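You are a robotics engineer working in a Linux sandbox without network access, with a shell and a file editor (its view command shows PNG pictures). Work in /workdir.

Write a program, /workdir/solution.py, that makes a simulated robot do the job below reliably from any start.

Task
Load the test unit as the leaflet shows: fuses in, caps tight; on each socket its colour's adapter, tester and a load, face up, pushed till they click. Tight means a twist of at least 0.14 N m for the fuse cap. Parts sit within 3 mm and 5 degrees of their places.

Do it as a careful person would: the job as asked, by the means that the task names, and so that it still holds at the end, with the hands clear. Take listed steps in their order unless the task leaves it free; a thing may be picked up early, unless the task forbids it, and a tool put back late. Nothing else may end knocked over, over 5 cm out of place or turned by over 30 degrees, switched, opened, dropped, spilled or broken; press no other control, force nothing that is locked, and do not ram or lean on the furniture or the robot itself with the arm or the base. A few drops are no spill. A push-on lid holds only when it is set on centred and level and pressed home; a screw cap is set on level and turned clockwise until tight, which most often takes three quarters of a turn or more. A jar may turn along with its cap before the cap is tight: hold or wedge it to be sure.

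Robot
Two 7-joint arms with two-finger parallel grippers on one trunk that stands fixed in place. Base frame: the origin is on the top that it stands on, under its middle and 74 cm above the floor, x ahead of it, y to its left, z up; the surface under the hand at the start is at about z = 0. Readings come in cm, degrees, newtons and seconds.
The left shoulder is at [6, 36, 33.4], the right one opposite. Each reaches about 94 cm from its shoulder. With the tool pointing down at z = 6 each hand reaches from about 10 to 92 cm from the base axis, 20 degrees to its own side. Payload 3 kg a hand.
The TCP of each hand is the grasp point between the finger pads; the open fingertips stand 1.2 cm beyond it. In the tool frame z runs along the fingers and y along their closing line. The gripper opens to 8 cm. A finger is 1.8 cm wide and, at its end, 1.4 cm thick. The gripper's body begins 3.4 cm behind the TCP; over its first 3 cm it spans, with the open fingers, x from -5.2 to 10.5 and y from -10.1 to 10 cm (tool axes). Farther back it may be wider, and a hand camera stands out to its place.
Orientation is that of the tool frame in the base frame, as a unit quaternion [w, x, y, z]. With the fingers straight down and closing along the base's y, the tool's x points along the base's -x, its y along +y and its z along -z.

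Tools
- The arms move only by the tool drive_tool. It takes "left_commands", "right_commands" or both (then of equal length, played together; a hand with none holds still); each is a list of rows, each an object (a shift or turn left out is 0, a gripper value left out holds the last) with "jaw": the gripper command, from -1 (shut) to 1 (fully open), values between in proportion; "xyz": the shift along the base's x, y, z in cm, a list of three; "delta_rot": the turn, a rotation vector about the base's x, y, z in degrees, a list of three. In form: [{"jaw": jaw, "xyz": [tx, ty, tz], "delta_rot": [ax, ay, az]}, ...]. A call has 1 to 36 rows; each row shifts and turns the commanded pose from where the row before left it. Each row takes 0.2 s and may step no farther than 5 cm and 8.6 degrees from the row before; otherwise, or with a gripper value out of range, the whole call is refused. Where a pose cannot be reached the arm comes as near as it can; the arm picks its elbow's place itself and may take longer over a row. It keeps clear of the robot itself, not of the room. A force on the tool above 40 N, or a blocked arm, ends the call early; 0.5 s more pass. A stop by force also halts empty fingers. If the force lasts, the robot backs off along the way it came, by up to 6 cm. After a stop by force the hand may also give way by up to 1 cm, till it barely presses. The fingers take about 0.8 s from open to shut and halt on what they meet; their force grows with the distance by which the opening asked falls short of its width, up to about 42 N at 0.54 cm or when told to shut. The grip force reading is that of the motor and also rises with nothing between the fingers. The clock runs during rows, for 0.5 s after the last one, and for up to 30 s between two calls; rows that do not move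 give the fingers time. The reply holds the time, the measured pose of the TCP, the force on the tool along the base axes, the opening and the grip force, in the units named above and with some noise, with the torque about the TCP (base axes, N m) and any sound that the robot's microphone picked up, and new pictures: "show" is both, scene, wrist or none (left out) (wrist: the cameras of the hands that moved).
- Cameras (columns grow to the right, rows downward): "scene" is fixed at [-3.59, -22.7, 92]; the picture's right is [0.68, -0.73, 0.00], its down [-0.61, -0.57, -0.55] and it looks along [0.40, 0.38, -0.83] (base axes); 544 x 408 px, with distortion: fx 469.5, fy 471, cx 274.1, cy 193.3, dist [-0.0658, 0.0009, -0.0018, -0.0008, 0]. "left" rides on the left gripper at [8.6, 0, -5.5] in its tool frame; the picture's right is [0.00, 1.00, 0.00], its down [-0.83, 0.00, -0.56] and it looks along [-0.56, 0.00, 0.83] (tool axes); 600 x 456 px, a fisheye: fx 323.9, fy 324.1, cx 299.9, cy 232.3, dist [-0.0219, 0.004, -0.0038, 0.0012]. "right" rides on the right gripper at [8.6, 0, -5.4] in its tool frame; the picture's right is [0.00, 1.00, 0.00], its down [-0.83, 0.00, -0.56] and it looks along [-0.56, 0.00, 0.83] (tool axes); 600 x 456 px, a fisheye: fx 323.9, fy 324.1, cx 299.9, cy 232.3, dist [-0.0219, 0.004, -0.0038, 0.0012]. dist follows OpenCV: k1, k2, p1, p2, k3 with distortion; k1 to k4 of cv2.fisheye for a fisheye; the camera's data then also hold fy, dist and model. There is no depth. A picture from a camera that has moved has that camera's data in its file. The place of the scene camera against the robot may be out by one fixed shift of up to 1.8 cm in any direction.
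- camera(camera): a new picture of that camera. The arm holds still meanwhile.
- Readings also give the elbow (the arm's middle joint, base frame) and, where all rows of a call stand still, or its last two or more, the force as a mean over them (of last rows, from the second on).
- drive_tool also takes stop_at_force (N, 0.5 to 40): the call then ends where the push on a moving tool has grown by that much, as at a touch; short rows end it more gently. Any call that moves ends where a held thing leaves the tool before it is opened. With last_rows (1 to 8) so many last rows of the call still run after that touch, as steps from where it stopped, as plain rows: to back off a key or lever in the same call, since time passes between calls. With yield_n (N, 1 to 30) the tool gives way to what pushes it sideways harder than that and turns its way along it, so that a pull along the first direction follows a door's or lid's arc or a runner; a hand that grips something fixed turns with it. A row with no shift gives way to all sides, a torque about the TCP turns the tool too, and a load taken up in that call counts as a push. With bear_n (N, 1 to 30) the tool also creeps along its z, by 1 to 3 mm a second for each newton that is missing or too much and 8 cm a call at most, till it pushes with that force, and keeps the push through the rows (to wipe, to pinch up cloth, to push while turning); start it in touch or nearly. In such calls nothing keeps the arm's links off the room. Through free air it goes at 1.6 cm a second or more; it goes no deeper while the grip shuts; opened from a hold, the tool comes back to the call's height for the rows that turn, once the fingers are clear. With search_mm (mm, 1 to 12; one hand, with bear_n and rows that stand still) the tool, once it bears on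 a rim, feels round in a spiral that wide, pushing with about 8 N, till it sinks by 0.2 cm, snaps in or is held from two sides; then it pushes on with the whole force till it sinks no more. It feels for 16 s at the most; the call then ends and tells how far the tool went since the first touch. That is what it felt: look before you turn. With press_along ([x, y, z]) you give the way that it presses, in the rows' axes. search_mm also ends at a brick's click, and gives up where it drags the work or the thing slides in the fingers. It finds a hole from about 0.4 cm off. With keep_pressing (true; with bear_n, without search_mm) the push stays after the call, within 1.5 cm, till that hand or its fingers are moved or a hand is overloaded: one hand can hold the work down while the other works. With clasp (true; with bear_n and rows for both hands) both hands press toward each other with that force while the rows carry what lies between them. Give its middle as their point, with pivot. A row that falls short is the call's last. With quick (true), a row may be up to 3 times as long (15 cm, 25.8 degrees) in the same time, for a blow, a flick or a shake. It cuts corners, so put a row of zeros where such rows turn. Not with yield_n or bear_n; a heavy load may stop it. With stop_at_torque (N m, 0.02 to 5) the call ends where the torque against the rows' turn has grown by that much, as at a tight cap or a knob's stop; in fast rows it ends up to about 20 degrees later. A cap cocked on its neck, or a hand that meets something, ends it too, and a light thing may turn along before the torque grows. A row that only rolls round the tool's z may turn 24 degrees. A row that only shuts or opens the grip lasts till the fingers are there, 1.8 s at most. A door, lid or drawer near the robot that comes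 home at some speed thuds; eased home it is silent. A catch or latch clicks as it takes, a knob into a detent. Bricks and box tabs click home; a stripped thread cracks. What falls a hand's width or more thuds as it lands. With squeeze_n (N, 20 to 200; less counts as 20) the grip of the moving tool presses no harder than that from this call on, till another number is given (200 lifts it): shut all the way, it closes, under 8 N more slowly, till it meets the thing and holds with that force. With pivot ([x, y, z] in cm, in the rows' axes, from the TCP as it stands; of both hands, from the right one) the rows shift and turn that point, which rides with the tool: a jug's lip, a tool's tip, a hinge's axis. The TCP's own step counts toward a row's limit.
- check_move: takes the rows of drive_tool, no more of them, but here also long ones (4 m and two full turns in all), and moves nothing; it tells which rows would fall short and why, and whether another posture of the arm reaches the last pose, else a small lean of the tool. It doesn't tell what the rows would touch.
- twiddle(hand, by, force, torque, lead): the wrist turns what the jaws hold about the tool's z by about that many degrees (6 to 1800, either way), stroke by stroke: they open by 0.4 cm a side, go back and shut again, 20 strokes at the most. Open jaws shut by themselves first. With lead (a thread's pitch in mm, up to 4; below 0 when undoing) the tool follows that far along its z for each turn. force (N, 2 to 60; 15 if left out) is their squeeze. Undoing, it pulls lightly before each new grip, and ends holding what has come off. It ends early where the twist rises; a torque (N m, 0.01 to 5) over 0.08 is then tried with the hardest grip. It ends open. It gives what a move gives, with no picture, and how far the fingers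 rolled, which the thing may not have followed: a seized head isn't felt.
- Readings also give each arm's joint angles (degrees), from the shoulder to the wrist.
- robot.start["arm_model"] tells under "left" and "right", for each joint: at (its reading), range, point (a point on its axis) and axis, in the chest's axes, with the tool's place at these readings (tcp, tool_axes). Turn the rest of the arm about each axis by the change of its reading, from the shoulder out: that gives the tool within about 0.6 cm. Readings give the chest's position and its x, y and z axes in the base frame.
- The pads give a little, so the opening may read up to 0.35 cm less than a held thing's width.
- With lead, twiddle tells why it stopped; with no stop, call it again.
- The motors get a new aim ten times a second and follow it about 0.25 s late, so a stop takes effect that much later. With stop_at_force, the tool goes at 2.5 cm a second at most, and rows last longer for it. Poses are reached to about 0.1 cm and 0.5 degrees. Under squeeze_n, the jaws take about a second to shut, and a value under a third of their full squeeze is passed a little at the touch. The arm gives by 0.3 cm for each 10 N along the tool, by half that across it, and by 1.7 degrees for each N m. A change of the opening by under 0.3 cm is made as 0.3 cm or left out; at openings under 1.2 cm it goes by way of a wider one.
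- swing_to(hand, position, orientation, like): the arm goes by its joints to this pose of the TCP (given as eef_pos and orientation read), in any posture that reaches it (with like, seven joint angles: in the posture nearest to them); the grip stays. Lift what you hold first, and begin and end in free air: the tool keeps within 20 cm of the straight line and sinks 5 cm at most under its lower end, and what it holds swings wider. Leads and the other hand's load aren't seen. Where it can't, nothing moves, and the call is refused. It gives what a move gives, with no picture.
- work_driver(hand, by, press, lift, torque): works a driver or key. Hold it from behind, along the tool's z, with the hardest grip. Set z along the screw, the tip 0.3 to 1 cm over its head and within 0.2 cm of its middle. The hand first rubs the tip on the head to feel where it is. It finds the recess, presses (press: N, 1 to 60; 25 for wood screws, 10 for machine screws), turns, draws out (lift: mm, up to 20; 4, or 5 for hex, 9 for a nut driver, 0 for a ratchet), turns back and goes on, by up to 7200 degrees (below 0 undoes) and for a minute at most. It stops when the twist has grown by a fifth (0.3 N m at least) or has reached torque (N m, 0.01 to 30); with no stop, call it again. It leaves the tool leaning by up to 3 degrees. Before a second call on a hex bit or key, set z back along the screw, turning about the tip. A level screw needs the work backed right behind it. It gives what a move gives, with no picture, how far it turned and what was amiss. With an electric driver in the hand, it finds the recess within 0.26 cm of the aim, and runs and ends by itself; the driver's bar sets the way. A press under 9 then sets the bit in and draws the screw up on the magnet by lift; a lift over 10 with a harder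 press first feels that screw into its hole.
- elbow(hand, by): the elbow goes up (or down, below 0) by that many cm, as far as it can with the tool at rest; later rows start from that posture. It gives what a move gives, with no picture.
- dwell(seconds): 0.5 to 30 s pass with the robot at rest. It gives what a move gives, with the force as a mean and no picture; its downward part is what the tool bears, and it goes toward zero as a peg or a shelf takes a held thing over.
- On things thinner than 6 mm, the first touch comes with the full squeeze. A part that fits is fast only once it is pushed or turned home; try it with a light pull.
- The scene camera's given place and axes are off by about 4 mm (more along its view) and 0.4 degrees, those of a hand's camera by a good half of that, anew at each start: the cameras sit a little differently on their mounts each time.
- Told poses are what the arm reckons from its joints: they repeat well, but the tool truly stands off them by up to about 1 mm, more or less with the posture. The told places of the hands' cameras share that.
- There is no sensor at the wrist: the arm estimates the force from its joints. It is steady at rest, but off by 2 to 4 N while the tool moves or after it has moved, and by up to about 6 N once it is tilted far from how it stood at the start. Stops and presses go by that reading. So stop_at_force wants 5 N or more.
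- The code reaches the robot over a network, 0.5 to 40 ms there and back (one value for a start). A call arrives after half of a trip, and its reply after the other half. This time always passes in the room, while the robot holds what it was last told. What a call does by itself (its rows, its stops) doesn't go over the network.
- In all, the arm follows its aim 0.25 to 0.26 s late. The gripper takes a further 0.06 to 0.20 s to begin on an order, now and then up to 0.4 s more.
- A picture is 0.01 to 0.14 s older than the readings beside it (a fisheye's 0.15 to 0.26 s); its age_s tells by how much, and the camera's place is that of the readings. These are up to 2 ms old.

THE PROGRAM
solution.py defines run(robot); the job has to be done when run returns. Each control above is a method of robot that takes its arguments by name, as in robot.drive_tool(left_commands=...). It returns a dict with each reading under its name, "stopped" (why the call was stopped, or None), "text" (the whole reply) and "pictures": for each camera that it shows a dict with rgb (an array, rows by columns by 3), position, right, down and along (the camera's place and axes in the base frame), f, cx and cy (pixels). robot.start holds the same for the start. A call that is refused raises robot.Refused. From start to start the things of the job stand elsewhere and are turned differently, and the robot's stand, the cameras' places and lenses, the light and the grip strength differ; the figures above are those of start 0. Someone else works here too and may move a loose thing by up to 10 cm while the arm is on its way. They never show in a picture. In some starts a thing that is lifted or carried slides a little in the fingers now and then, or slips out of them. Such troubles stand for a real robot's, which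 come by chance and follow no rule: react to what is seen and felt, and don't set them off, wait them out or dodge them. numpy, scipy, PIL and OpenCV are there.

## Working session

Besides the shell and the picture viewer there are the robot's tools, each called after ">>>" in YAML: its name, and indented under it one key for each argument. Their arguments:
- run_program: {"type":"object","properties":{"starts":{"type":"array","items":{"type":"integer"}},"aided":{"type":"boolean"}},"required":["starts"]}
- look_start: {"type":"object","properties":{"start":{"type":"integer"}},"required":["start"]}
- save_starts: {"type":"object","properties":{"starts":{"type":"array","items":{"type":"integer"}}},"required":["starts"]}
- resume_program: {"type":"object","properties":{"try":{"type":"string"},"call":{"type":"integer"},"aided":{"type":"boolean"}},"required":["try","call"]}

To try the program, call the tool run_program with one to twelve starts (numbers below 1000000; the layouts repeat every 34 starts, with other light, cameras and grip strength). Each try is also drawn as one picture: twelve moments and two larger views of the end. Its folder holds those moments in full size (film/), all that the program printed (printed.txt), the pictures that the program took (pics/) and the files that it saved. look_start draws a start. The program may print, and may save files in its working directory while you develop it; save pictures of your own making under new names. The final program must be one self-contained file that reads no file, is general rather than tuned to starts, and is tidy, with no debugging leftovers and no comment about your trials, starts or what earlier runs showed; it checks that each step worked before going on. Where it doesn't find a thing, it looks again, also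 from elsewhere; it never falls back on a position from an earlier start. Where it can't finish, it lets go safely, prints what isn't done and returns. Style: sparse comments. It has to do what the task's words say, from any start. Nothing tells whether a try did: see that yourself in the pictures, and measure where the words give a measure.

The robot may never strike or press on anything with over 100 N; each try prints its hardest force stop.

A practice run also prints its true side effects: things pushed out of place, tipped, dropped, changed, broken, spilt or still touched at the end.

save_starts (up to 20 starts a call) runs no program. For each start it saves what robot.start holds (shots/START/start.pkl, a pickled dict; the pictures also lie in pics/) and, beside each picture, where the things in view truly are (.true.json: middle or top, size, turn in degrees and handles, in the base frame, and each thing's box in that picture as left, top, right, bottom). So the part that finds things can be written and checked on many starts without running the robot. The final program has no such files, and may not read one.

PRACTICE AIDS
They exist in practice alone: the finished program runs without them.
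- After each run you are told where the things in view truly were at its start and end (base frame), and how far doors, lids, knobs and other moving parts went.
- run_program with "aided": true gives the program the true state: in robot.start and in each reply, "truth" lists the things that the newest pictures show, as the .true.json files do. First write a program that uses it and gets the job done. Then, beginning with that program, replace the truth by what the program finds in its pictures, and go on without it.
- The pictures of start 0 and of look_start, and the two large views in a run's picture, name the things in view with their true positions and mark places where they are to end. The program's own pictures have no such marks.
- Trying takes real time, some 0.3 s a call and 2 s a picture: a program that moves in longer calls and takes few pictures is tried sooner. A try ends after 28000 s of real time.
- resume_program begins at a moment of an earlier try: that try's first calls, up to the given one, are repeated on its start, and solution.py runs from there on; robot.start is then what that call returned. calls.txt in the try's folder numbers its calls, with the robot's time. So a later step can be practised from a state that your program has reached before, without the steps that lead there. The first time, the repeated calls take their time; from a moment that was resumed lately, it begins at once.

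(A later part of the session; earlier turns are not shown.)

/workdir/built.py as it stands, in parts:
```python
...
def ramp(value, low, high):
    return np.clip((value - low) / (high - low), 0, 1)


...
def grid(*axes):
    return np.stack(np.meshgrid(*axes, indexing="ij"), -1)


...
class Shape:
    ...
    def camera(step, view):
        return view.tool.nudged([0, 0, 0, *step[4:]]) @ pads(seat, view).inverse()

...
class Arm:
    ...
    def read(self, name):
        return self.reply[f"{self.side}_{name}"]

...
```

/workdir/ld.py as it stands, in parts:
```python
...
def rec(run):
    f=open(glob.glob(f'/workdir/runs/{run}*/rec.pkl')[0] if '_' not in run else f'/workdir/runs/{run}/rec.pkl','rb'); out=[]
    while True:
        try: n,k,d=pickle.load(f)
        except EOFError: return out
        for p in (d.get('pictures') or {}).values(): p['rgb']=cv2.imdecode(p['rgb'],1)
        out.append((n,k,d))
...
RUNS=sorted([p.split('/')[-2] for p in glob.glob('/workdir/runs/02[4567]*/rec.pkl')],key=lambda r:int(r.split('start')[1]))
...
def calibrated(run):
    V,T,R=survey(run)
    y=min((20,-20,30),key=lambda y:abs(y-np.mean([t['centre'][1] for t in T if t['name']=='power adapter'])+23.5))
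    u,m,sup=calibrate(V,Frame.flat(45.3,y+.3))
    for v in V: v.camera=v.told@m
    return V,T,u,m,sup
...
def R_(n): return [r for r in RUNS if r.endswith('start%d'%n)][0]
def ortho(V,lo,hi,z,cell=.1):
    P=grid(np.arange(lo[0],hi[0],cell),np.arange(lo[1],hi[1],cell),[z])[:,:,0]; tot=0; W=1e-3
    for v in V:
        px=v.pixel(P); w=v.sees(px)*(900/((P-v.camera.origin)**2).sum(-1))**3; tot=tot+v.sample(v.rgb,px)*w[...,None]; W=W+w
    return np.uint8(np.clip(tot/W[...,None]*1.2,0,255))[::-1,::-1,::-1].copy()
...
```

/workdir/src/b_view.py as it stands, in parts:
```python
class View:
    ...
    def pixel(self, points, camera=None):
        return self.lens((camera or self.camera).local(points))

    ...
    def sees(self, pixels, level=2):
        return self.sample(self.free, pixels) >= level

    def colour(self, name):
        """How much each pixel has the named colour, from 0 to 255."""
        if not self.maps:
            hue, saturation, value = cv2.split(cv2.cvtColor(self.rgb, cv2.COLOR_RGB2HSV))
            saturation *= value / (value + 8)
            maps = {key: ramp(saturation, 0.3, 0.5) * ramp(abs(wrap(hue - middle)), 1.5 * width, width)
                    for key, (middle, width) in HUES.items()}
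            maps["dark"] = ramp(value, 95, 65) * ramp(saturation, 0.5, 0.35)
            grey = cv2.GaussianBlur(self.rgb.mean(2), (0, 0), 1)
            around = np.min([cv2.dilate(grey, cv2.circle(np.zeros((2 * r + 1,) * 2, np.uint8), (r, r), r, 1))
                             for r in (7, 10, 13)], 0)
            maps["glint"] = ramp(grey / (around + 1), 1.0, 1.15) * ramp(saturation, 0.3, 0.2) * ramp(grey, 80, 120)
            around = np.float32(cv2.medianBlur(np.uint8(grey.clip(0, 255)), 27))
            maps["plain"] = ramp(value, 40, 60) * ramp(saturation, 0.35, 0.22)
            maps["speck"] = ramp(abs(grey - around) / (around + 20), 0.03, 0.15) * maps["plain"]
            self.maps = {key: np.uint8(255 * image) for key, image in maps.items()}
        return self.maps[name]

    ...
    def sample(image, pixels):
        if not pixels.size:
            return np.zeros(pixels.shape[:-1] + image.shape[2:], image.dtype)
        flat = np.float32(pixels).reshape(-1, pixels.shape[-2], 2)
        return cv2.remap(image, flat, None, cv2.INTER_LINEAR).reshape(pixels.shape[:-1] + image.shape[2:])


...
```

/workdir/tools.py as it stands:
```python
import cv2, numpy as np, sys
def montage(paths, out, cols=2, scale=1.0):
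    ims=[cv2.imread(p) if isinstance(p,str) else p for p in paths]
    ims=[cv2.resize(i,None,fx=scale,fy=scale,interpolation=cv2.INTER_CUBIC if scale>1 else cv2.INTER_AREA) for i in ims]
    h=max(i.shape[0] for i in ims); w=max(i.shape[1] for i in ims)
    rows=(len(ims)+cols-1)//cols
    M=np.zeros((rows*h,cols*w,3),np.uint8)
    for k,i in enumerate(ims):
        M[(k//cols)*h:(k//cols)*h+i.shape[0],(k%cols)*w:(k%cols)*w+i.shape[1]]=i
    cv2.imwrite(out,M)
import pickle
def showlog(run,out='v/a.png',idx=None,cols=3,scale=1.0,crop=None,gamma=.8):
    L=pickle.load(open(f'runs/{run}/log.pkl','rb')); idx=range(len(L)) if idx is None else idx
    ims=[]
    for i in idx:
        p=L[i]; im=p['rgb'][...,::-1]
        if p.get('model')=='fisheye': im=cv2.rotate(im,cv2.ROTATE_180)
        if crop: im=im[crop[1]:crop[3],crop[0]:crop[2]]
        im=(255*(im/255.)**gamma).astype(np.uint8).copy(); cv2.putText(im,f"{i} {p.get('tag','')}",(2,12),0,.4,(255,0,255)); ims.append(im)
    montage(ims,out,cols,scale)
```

View /workdir/v/a.png

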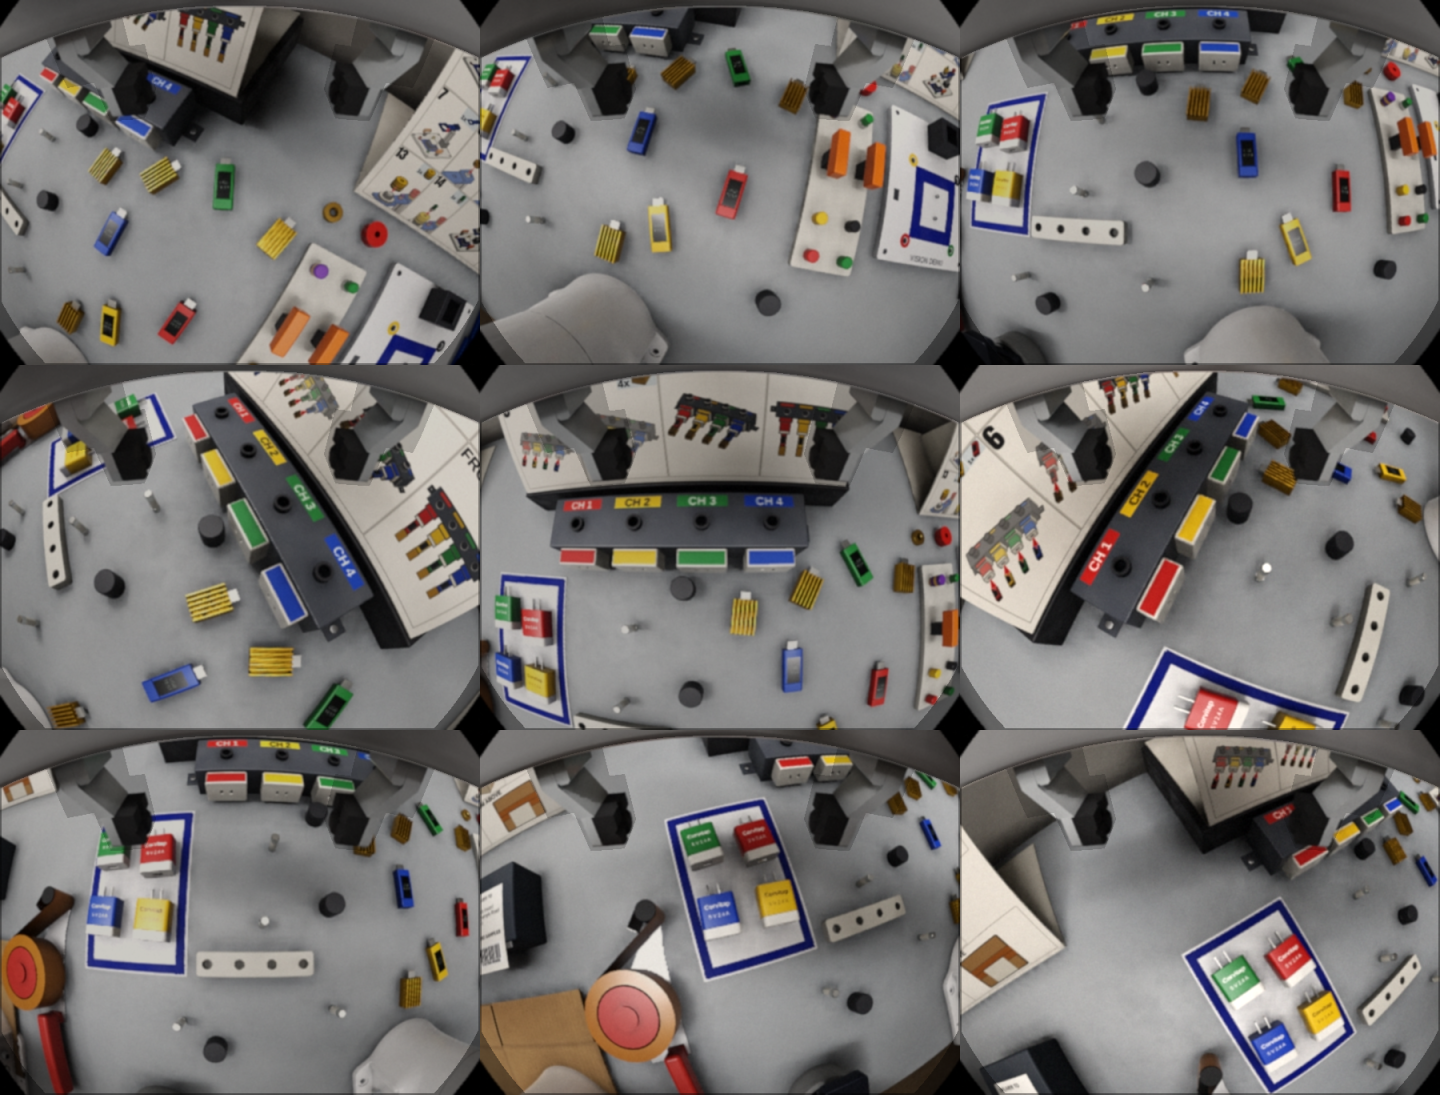

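```bash
cd /workdir && sed -i 's/maps\["dark"\] = ramp(value, 95, 65)/maps["dark"] = ramp(value, 120, 45)/' src/b_view.py && python3 t6.py 17 10 1 18 0 | cut -c1-40
cat > t7.py <<'E'
from ld import *
def coher(V,lo,hi,zs,cell=.3):
    xs,ys=(np.arange(a,b,cell) for a,b in zip(lo,hi)); out=[]
    for z in zs:
        P=np.float32(grid(xs,ys,[z])[:,:,0]); S=0; W=0; N=0
        for v in V:
            px=v.pixel(P); d2=((P-v.camera.origin)**2).sum(-1)
            w=cv2.erode(np.uint8(v.sees(px)),np.ones((3,3)))*np.minimum(1,(1100/d2)**2)
            im=np.log(cv2.GaussianBlur(v.sample(v.rgb,px),(0,0),.8)+25)
            g=np.dstack([cv2.Sobel(im,-1,1,0),cv2.Sobel(im,-1,0,1)])
            g=g/np.sqrt((g*g).sum(2)+1.0)[...,None]
            S=S+g*w[...,None]; W=W+w; N=N+w*w*(g*g).sum(2)
            W2=w*w if v is V[0] else W2+w*w
        out.append(cv2.GaussianBlur(np.float32(((S*S).sum(2)-N)/(W*W-W2+.3)),(0,0),1))
    return np.array(out)
ims=[]
for n in (17,0):
    V,T,u,m,s=calibrated(R_(n)); lo,hi=u.origin[:2]+(-42,-54),u.origin[:2]+(24,54)
    t=time.time(); zs=np.arange(0,16,.5); C=coher(V,lo,hi,zs); print(time.time()-t)
    ims.append(ortho(V,lo,hi,2,.12))
    best=C.max(0); h=zs[C.argmax(0)]
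    im=cv2.applyColorMap(np.uint8(h*16),cv2.COLORMAP_TURBO)*ramp(best,.15,.4)[...,None]
    ims.append(cv2.resize(np.uint8(im)[::-1,::-1],None,fx=2.5,fy=2.5,interpolation=0))
montage(ims,'v/a.png',2)
E
python3 t7.py
```

```text
17 f 75/46 c 41[!3 [ 11. -21.] 23.4 0]/4
10 f 78/55 c 58/46 l 75/24 ar80/27 ay69/
1 f 90/50 c 63/44 l 76/39 ar85/27 ay69/3
18 f 70/44 c 63/50 l 76/29 ar75/28 ay69/
0 f 80/53 c 91/41 l 79/36 ar83/29 ay82/3
5.976811170578003
5.872173070907593
```

View /workdir/v/a.png

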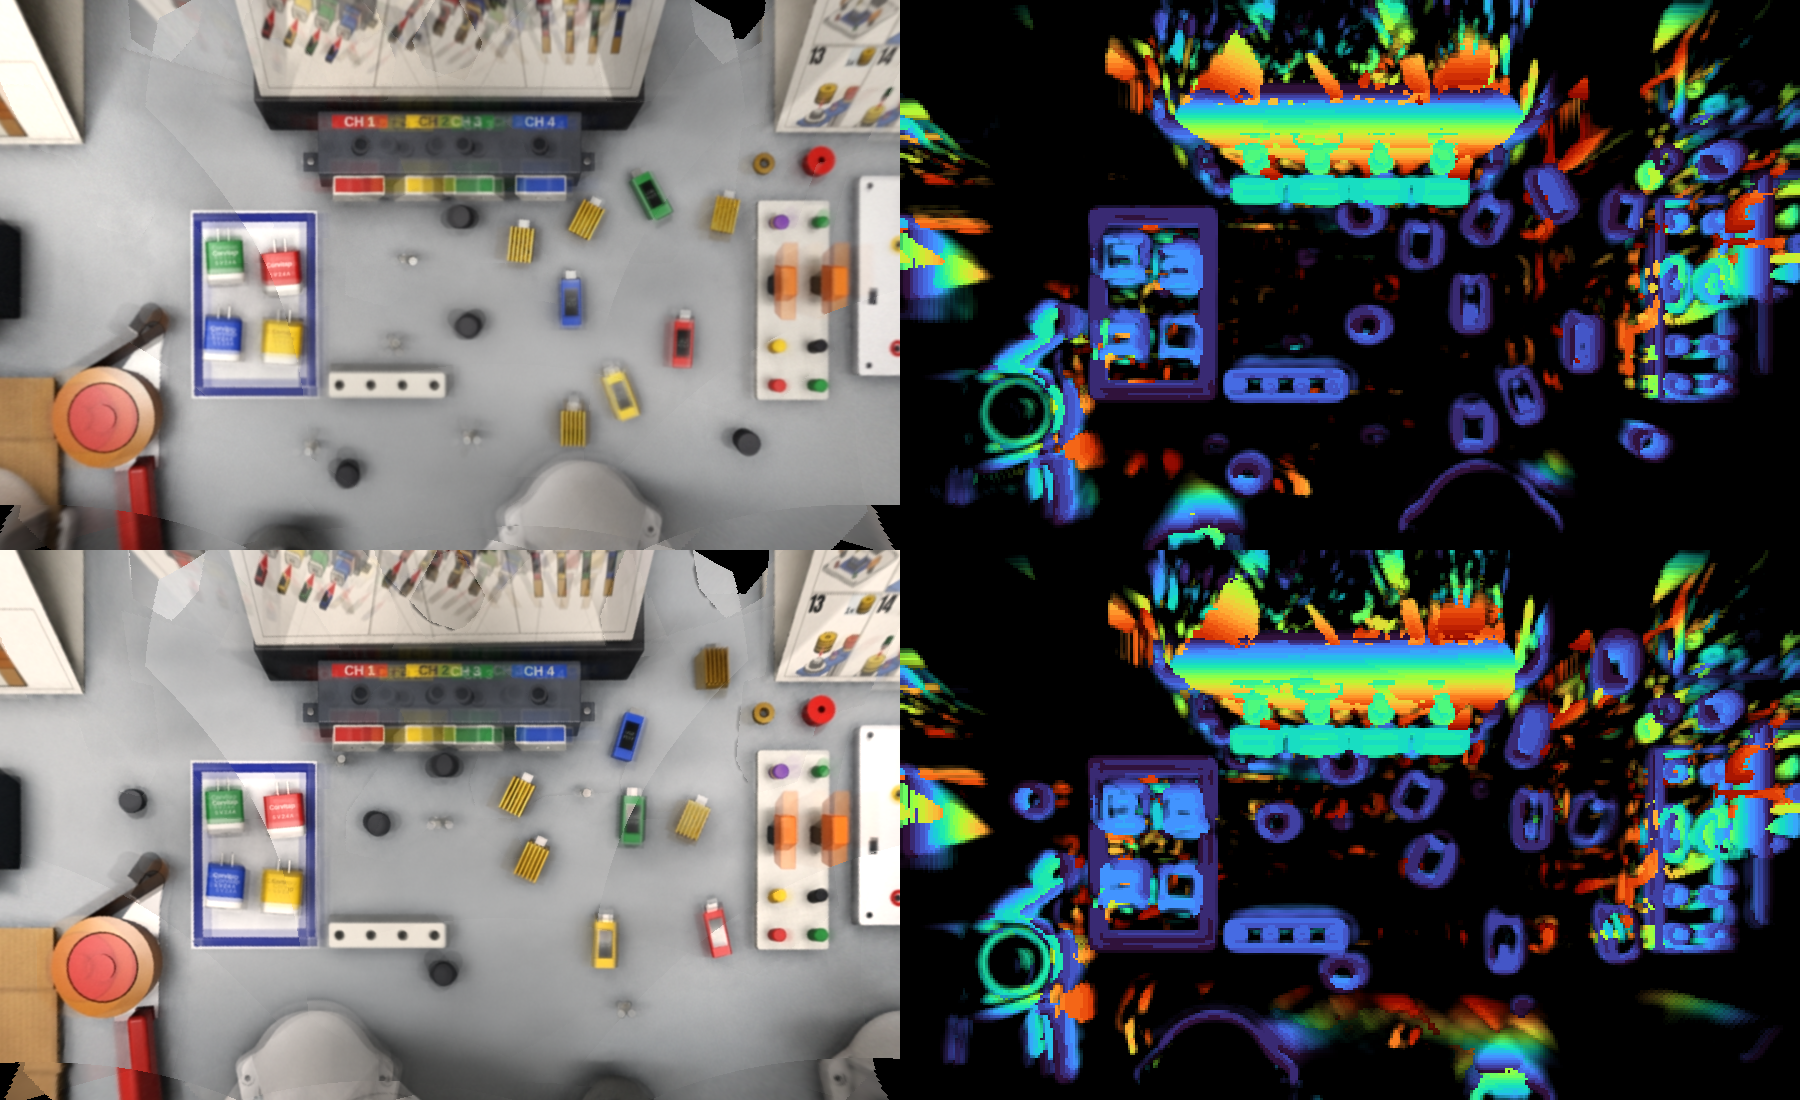

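```bash
cd /workdir && cat > t7.py <<'E'
from ld import *
def coher(V,lo,hi,zs,cell=.35):
    xs,ys=(np.arange(a,b,cell) for a,b in zip(lo,hi)); out=[]
    best=[np.zeros(v.free.shape,np.float32) for v in V]
    def sight(v,z):
        P=np.float32(grid(xs,ys,[z])[:,:,0]); px=v.pixel(P); d2=((P-v.camera.origin)**2).sum(-1)
        return px,np.float32(cv2.erode(np.uint8(v.sees(px)),np.ones((3,3)))*np.minimum(1,(1100/d2)**2))
    for z in zs:
        S=W=N=W2=0; SS=[sight(v,z) for v in V]
        for v,(px,w) in zip(V,SS):
            im=np.log(cv2.GaussianBlur(v.sample(v.rgb,px),(0,0),.7)+25)
            g=np.dstack([cv2.Sobel(im,-1,1,0),cv2.Sobel(im,-1,0,1)])
            g=g/np.sqrt((g*g).sum(2)+1.0)[...,None]
            S=S+g*w[...,None]; W=W+w; N=N+w*w*(g*g).sum(2); W2=W2+w*w
        c=cv2.GaussianBlur(np.float32(((S*S).sum(2)-N)/(W*W-W2+.3)),(0,0),1); out.append(c)
        for b,(px,w) in zip(best,SS):
            k=(w>0)&(c>.1); q=np.int32(px[k]+.5); np.maximum.at(b,(q[:,1],q[:,0]),c[k])
    best=[cv2.dilate(b,np.ones((3,3))) for b in best]; C=[]
    for z,c in zip(zs,out):
        S=0;W=1e-3
        for v,b in zip(V,best):
            px,w=sight(v,z); S=S+w*v.sample(b,px); W=W+w
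        C.append(c*(c>.9*S/W))
    return np.array(C)
ims=[]
for n in (17,0):
    V,T,u,m,s=calibrated(R_(n)); lo,hi=u.origin[:2]+(-42,-54),u.origin[:2]+(24,54)
    t=time.time(); zs=np.arange(0,13,.6); C=coher(V,lo,hi,zs); print(time.time()-t)
    for thr in(.2,.35):
        h=((C>thr)*(zs[:,None,None]+.1)).max(0)
        im=cv2.applyColorMap(np.uint8(h*19),cv2.COLORMAP_TURBO)*(h>0)[...,None]
        ims.append(cv2.resize(np.uint8(im)[::-1,::-1],None,fx=2.9,fy=2.9,interpolation=0))
montage(ims,'v/a.png',2)
E
python3 t7.py
```

```text
4.588067293167114
4.514659404754639
```

View /workdir/v/a.png

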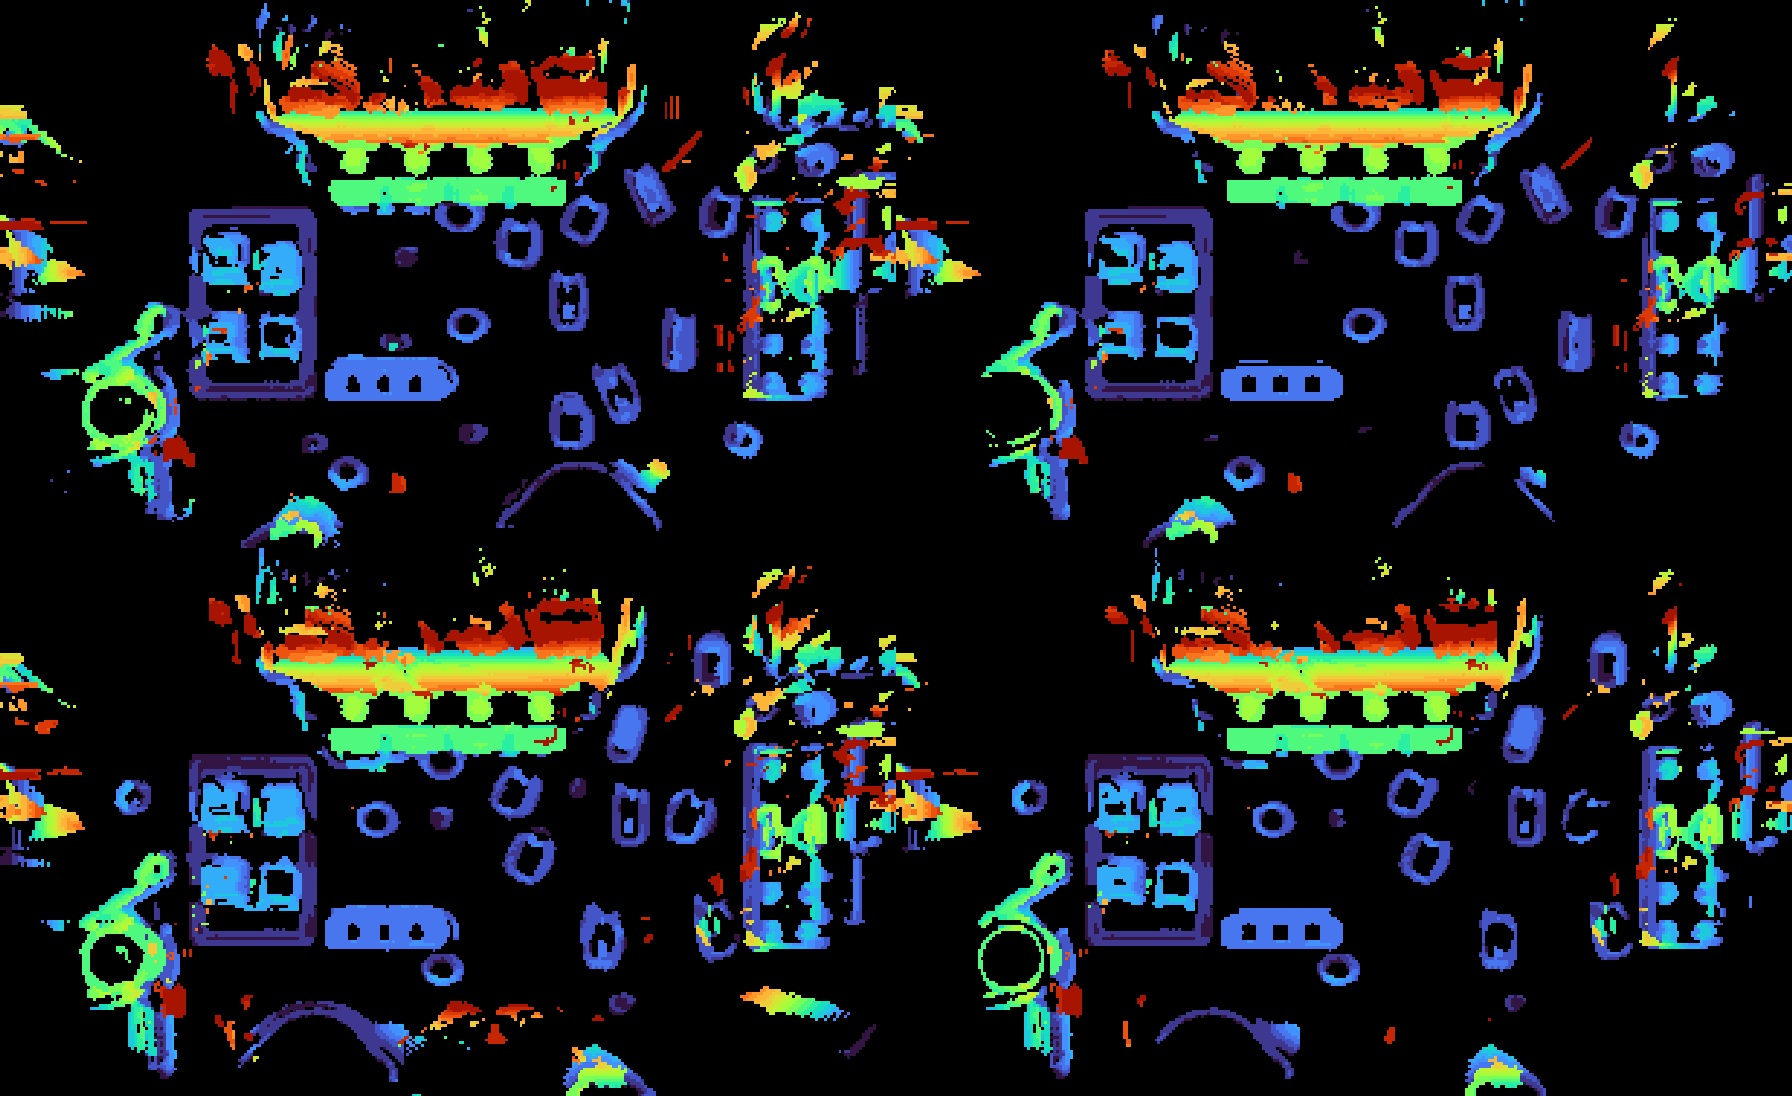

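```bash
cd /workdir && grep -n "torque\|squeeze" e1.py | head -20; python3 - <<'E'
from ld import *
R=rec(RUNS[1])
for n,k,d in R:
    if n=='drive_tool' and 'squeeze_n' in k: print(d['text']); print({k:v for k,v in d.items() if k not in('truth','text')}); break
import os
for f in sorted(glob.glob('runs/0[012]*/printed.txt')):
    t=open(f).read()
    if 'orque' in t or 'Mz' in t: print(f,len(t))
E
```

```text
time: 33.6
left_eef_pos: [39.09, 56.02, 3.4]
left_orientation: [-0.001, 0.001, 1.0, 0.001]
left_wrist_force: [0.8, -0.6, -1.1]
left_mean force: [0.79, -0.69, -1.3]
left_moment: [-0.01, 0.06, 0.07]
left_grip_width: 0.95
left_grasp_force: 21.8
left_joint angles: [-29.5, 16.9, -1.2, 156.2, 1.8, 7.0, -32.5]
left_elbow: [20.82, 44.58, 61.19]
right_eef_pos: [35.55, -56.58, 38.06]
right_orientation: [0.0, 0.0, 1.0, 0.0]
right_wrist_force: [0.4, -1.6, 1.2]
right_mean force: [0.41, -1.65, 1.11]
right_moment: [0.14, 0.08, -0.1]
right_grip_width: 7.99
right_grasp_force: 0.1
right_joint angles: [8.2, -44.6, -35.0, 144.1, -24.5, 76.2, -12.2]
right_elbow: [-10.49, -43.2, 60.6]
left joints allow a turn about the tool's z of: [230.0, -200.0]
chest position: [-0.01, 0.01, 33.39]
chest axes: [[1.0, 0.0, 0.0], [0.0, 1.0, 0.0], [0.0, 0.0, 1.0]]
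{'stopped': None, 'time': 33.6, 'left_eef_pos': [39.09, 56.02, 3.4], 'left_orientation': [-0.001, 0.001, 1.0, 0.001], 'left_wrist_force': [0.8, -0.6, -1.1], 'left_mean force': [0.79, -0.69, -1.3], 'left_moment': [-0.01, 0.06, 0.07], 'left_grip_width': 0.95, 'left_grasp_force': 21.8, 'left_joint angles': [-29.5, 16.9, -1.2, 156.2, 1.8, 7.0, -32.5], 'left_elbow': [20.82, 44.58, 61.19], 'right_eef_pos': [35.55, -56.58, 38.06], 'right_orientation': [0.0, 0.0, 1.0, 0.0], 'right_wrist_force': [0.4, -1.6, 1.2], 'right_mean force': [0.41, -1.65, 1.11], 'right_moment': [0.14, 0.08, -0.1], 'right_grip_width': 7.99, 'right_grasp_force': 0.1, 'right_joint angles': [8.2, -44.6, -35.0, 144.1, -24.5, 76.2, -12.2], 'right_elbow': [-10.49, -43.2, 60.6], "left joints allow a turn about the tool's z of": [230.0, -200.0], 'chest position': [-0.01, 0.01, 33.39], 'chest axes': [[1.0, 0.0, 0.0], [0.0, 1.0, 0.0], [0.0, 0.0, 1.0]], 'pictures': {}}
runs/009_start0/printed.txt 3375
runs/010_start0/printed.txt 4842
runs/013_start0/printed.txt 7282
```

```bash
cd /workdir; ls; wc -l src/*; cat src/a_head.py src/b_view.py
```

```text
__pycache__
a.txt
b.txt
ba.pkl
ba.py
base.py
base2.py
built.py
cal.pkl
det
devtail.py
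dist.py
e1.py
e2.py
e3.py
fa.npy
fb.npy
fitunit.py
ik2.py
kin.py
kin2.py
ld.py
lst.py
m2.py
meas.py
mk.py
pics
runs
shots
solution.py
src
start0
t1.py
t2.py
t3.py
t4.py
t5.py
t6.py
t7.py
t8.py
t9.py
tools.py
unitfit.pkl
v
vis.py
   90 src/a_head.py
  135 src/b_view.py
  156 src/c_shape.py
  126 src/d_parts.py
   99 src/m_arm.py
  606 total
"""Loads the adapter test unit: fuses, caps, adapters, testers and loads, in that order.

Lengths are in cm and angles in degrees. A tool pose is (x, y, z, yaw, pitch): at yaw and pitch 0
the fingers point down and close along y; pitch leans the wrist away from the hand's camera.
"""
import collections
import functools
import itertools

import cv2
import numpy as np
from scipy import ndimage
from scipy.optimize import least_squares
from scipy.spatial.transform import Rotation, Slerp

COLOURS = ("red", "yellow", "green", "blue")
HUES = {"red": (357, 14), "yellow": (48, 13), "green": (135, 35), "blue": (222, 20), "gold": (41, 12)}
DOWN = np.diag([-1.0, 1.0, -1.0])
CAMERA_IN_TOOL = np.array([8.6, 0.0, -5.45])
WRIST = 21.0

# The unit's frame lies on the table, under the middle of the row of socket faces; x points into it.
CHANNEL_Y = (11.25, 3.75, -3.75, -11.25)
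PORT_Z = 3.18
HOLDER_X = 4.7
HOLDER_Z = 6.48


class Failed(Exception):
    pass


def turn(axis, degrees):
    return Rotation.from_euler(axis, degrees, degrees=True).as_matrix()


def wrap(degrees, period=360):
    return (degrees + period / 2) % period - period / 2


def ramp(value, low, high):
    return np.clip((value - low) / (high - low), 0, 1)


def unit_vector(v):
    return v / (np.linalg.norm(v, axis=-1, keepdims=True) + 1e-12)


def grid(*axes):
    return np.stack(np.meshgrid(*axes, indexing="ij"), -1)


class Frame:
    """A rigid pose; calling it maps local points to the parent's axes."""

    def __init__(self, origin=(0, 0, 0), axes=np.eye(3)):
        self.origin, self.axes = np.array(origin, float), np.array(axes, float)

    @staticmethod
    def flat(x, y, z=0.0, yaw=0.0):
        return Frame((x, y, z), turn("z", yaw))

    @staticmethod
    def tool(pose):
        return Frame(pose[:3], turn("z", pose[3]) @ turn("y", pose[4]) @ DOWN)

    def __call__(self, points):
        return np.asarray(points) @ self.axes.T + self.origin

    def __matmul__(self, other):
        return Frame(self(other.origin), self.axes @ other.axes)

    def inverse(self):
        return Frame(-self.origin @ self.axes, self.axes.T)

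    def local(self, points):
        return (np.asarray(points) - self.origin) @ self.axes

    def nudged(self, step):
        return self @ Frame(step[:3], Rotation.from_rotvec(step[3:6], degrees=True).as_matrix())

    @property
    def yaw(self):
        return np.degrees(np.arctan2(self.axes[1, 0], self.axes[0, 0]))

    @property
    def tilt(self):
        return np.degrees(np.arccos(np.clip(self.axes[2, 2], -1, 1)))


class View:
    """A picture, white-balanced, with its camera and a mask of the pixels that the hand leaves free."""

    def __init__(self, picture, opening=8.0, mount=Frame()):
        self.told = Frame(picture["position"], np.transpose([picture[k] for k in ("right", "down", "along")]))
        self.camera = self.told @ mount
        self.focal = np.array([picture["f"], picture["fy"]])
        self.centre = np.array([picture["cx"], picture["cy"]])
        self.dist = picture["dist"]
        self.fisheye = picture["model"] == "fisheye"
        rgb = picture["rgb"].astype(np.float32)
        self.free = self.hand_mask(rgb.shape[:2], opening)
        table = self.pixel(grid(np.arange(8, 62), np.arange(-70, 70), [0])[:, :, 0])
        table = self.sample(rgb, table)[self.sees(table)]
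        table = table[(np.ptp(table, axis=1) < 0.3 * table.max(1)) & (table.min(1) > 40)]
        if len(table) > 50:
            rgb *= 140 / np.median(table.mean(1)) / np.median(table / table.mean(1, keepdims=True), 0)
        self.rgb = cv2.GaussianBlur(rgb, (0, 0), 0.6)
        self.maps = {}

    def pixel(self, points, camera=None):
        return self.lens((camera or self.camera).local(points))

    def lens(self, points):
        k, xy, depth = self.dist, points[..., :2], points[..., 2]
        radius = np.sqrt(xy[..., 0] ** 2 + xy[..., 1] ** 2) + 1e-9
        if self.fisheye:
            a = np.arctan2(radius, depth)
            scale = a * (1 + a * a * (k[0] + a * a * (k[1] + a * a * (k[2] + a * a * k[3])))) / radius
        else:
            a = np.minimum(radius / np.maximum(depth, 1e-3), 1.5)
            scale = a * (1 + a * a * (k[0] + a * a * k[1])) / radius
        return xy * scale[..., None] * self.focal + self.centre

    def hand_mask(self, shape, opening):
        """2 where the hand leaves the view free, 1 at the fingers and 0 elsewhere."""
        free = np.full(shape, 2, np.uint8)
        if self.fisheye:
            camera = Frame(CAMERA_IN_TOOL, turn("y", -34.25) @ turn("z", 90))
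            for low, high in hand_boxes(opening)[:4]:
                box = grid(*[np.linspace(a - 0.1, b + 0.1, 7) for a, b in zip(low, high)]).reshape(-1, 3)
                cv2.fillConvexPoly(free, cv2.convexHull(self.pixel(box, camera).astype(np.int32)), 1)
            edge = self.pixel(np.linspace((1.5, -14, -3.3), (1.5, 14, -3.3), 30), camera)
            cv2.fillPoly(free, [np.vstack([edge, [[900, 900], [-300, 900]]]).astype(np.int32)], 0)
            rows, columns = np.indices(shape)
            free[np.hypot(columns - self.centre[0], rows - self.centre[1]) > 335] = 0
        free[[0, 1, -2, -1]] = free[:, [0, 1, -2, -1]] = 0
        return free

    def sees(self, pixels, level=2):
        return self.sample(self.free, pixels) >= level

    def colour(self, name):
        """How much each pixel has the named colour, from 0 to 255."""
        if not self.maps:
            hue, saturation, value = cv2.split(cv2.cvtColor(self.rgb, cv2.COLOR_RGB2HSV))
            saturation *= value / (value + 8)
            maps = {key: ramp(saturation, 0.3, 0.5) * ramp(abs(wrap(hue - middle)), 1.5 * width, width)
                    for key, (middle, width) in HUES.items()}
            maps["dark"] = ramp(value, 120, 45) * ramp(saturation, 0.5, 0.35)
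            grey = cv2.GaussianBlur(self.rgb.mean(2), (0, 0), 1)
            around = np.min([cv2.dilate(grey, cv2.circle(np.zeros((2 * r + 1,) * 2, np.uint8), (r, r), r, 1))
                             for r in (7, 10, 13)], 0)
            maps["glint"] = ramp(grey / (around + 1), 1.0, 1.15) * ramp(saturation, 0.3, 0.2) * ramp(grey, 80, 120)
            around = np.float32(cv2.medianBlur(np.uint8(grey.clip(0, 255)), 27))
            maps["plain"] = ramp(value, 40, 60) * ramp(saturation, 0.35, 0.22)
            maps["speck"] = ramp(abs(grey - around) / (around + 20), 0.03, 0.15) * maps["plain"]
            self.maps = {key: np.uint8(255 * image) for key, image in maps.items()}
        return self.maps[name]

    @staticmethod
    def sample(image, pixels):
        if not pixels.size:
            return np.zeros(pixels.shape[:-1] + image.shape[2:], image.dtype)
        flat = np.float32(pixels).reshape(-1, pixels.shape[-2], 2)
        return cv2.remap(image, flat, None, cv2.INTER_LINEAR).reshape(pixels.shape[:-1] + image.shape[2:])


def hand_boxes(opening):
    """The hand as boxes (low and high corner) in tool axes: fingers, body, block, camera and wrist."""
    half, boxes = opening / 2, []
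    for side in (-1, 1):
        for inner, outer, back, front, x in ((0, 1.4, -1.0, 1.2, 0.9), (0.8, 2.6, -3.4, -1.0, 1.1)):
            ys = sorted((side * (half + inner), side * (half + outer)))
            boxes.append(((-x, ys[0], back), (x, ys[1], front)))
    return boxes + [((-1.6, -10.1, -5.4), (1.6, 10.1, -3.4)), ((-2.6, -10.1, -10.4), (2.6, 10.1, -5.4)),
                    ((-5.2, -1.5, -9.0), (-2.6, 1.5, -4.8)), ((7.0, -1.5, -8.2), (11.0, 1.5, -4.1)),
                    ((2.6, -1.5, -9.4), (7.0, 1.5, -6.6)), ((-5.0, -5.0, -22.0), (5.0, 5.0, -10.4))]


def plan_view(views, name, points):
    """The mean of a colour map over the views that see the given points; near views count more."""
    total, weights = 0, 1e-3
    for view in views:
        pixels = view.pixel(points)
        weight = np.float32(view.sees(pixels) * (900 / ((points - view.camera.origin) ** 2).sum(-1)) ** 1.5)
        total, weights = total + view.sample(view.colour(name), pixels) * weight, weights + weight
    return total / (255 * weights)


def stamp(boxes, yaw, cell):
    """A kernel that takes the weighted means over boxes (weight, x0, x1, y0, y1), turned by yaw."""
    n = int(max(np.hypot(max(-x0, x1), max(-y0, y1)) for _, x0, x1, y0, y1 in boxes) / cell) + 1
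    x, y = np.moveaxis(grid(*[np.arange(-n, n + 1) * cell] * 2) @ turn("z", yaw)[:2, :2], -1, 0)
    kernel = np.zeros(x.shape, np.float32)
    for weight, x0, x1, y0, y1 in boxes:
        inside = ramp(np.minimum.reduce([x - x0, x1 - x, y - y0, y1 - y]), -cell / 2, cell / 2)
        kernel += weight * inside / inside.sum()
    return kernel


# The colour patch on each socket and the label behind each holder: x from, x to, half width, height.
UNIT_MARKS = ((0.22, 1.66, 2.485, 5.32), (6.56, 7.94, 2.82, 5.82))


def find_unit(views):
    """The unit's rough frame from its eight colour marks, and a score up to 1."""
    cell = 0.4
    xs, ys = np.arange(20, 75, cell), np.arange(-70, 70, cell)
    best = (0, None)
    for view in views:
        layers = [[plan_view([view], name, grid(xs, ys, [z])[:, :, 0]) for name in COLOURS] for *_, z in UNIT_MARKS]
        for yaw in range(-30, 31, 3):
            score = 0
            for maps, (x0, x1, half, _) in zip(layers, UNIT_MARKS):
                for layer, y in zip(maps, CHANNEL_Y):
                    boxes = [(1, x0, x1, y - half, y + half), (-0.5, x1 + 0.6, x1 + 2.4, y - half, y + half),
                             (-0.5, x0 - 2.4, x0 - 0.6, y - half, y + half)]
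                    score = score + ramp(cv2.filter2D(layer, -1, stamp(boxes, yaw, cell)), 0, 1) / 8
            i, j = np.unravel_index(score.argmax(), score.shape)
            if score[i, j] > best[0]:
                best = (score[i, j], Frame.flat(xs[i], ys[j], 0, yaw))
    return best
```

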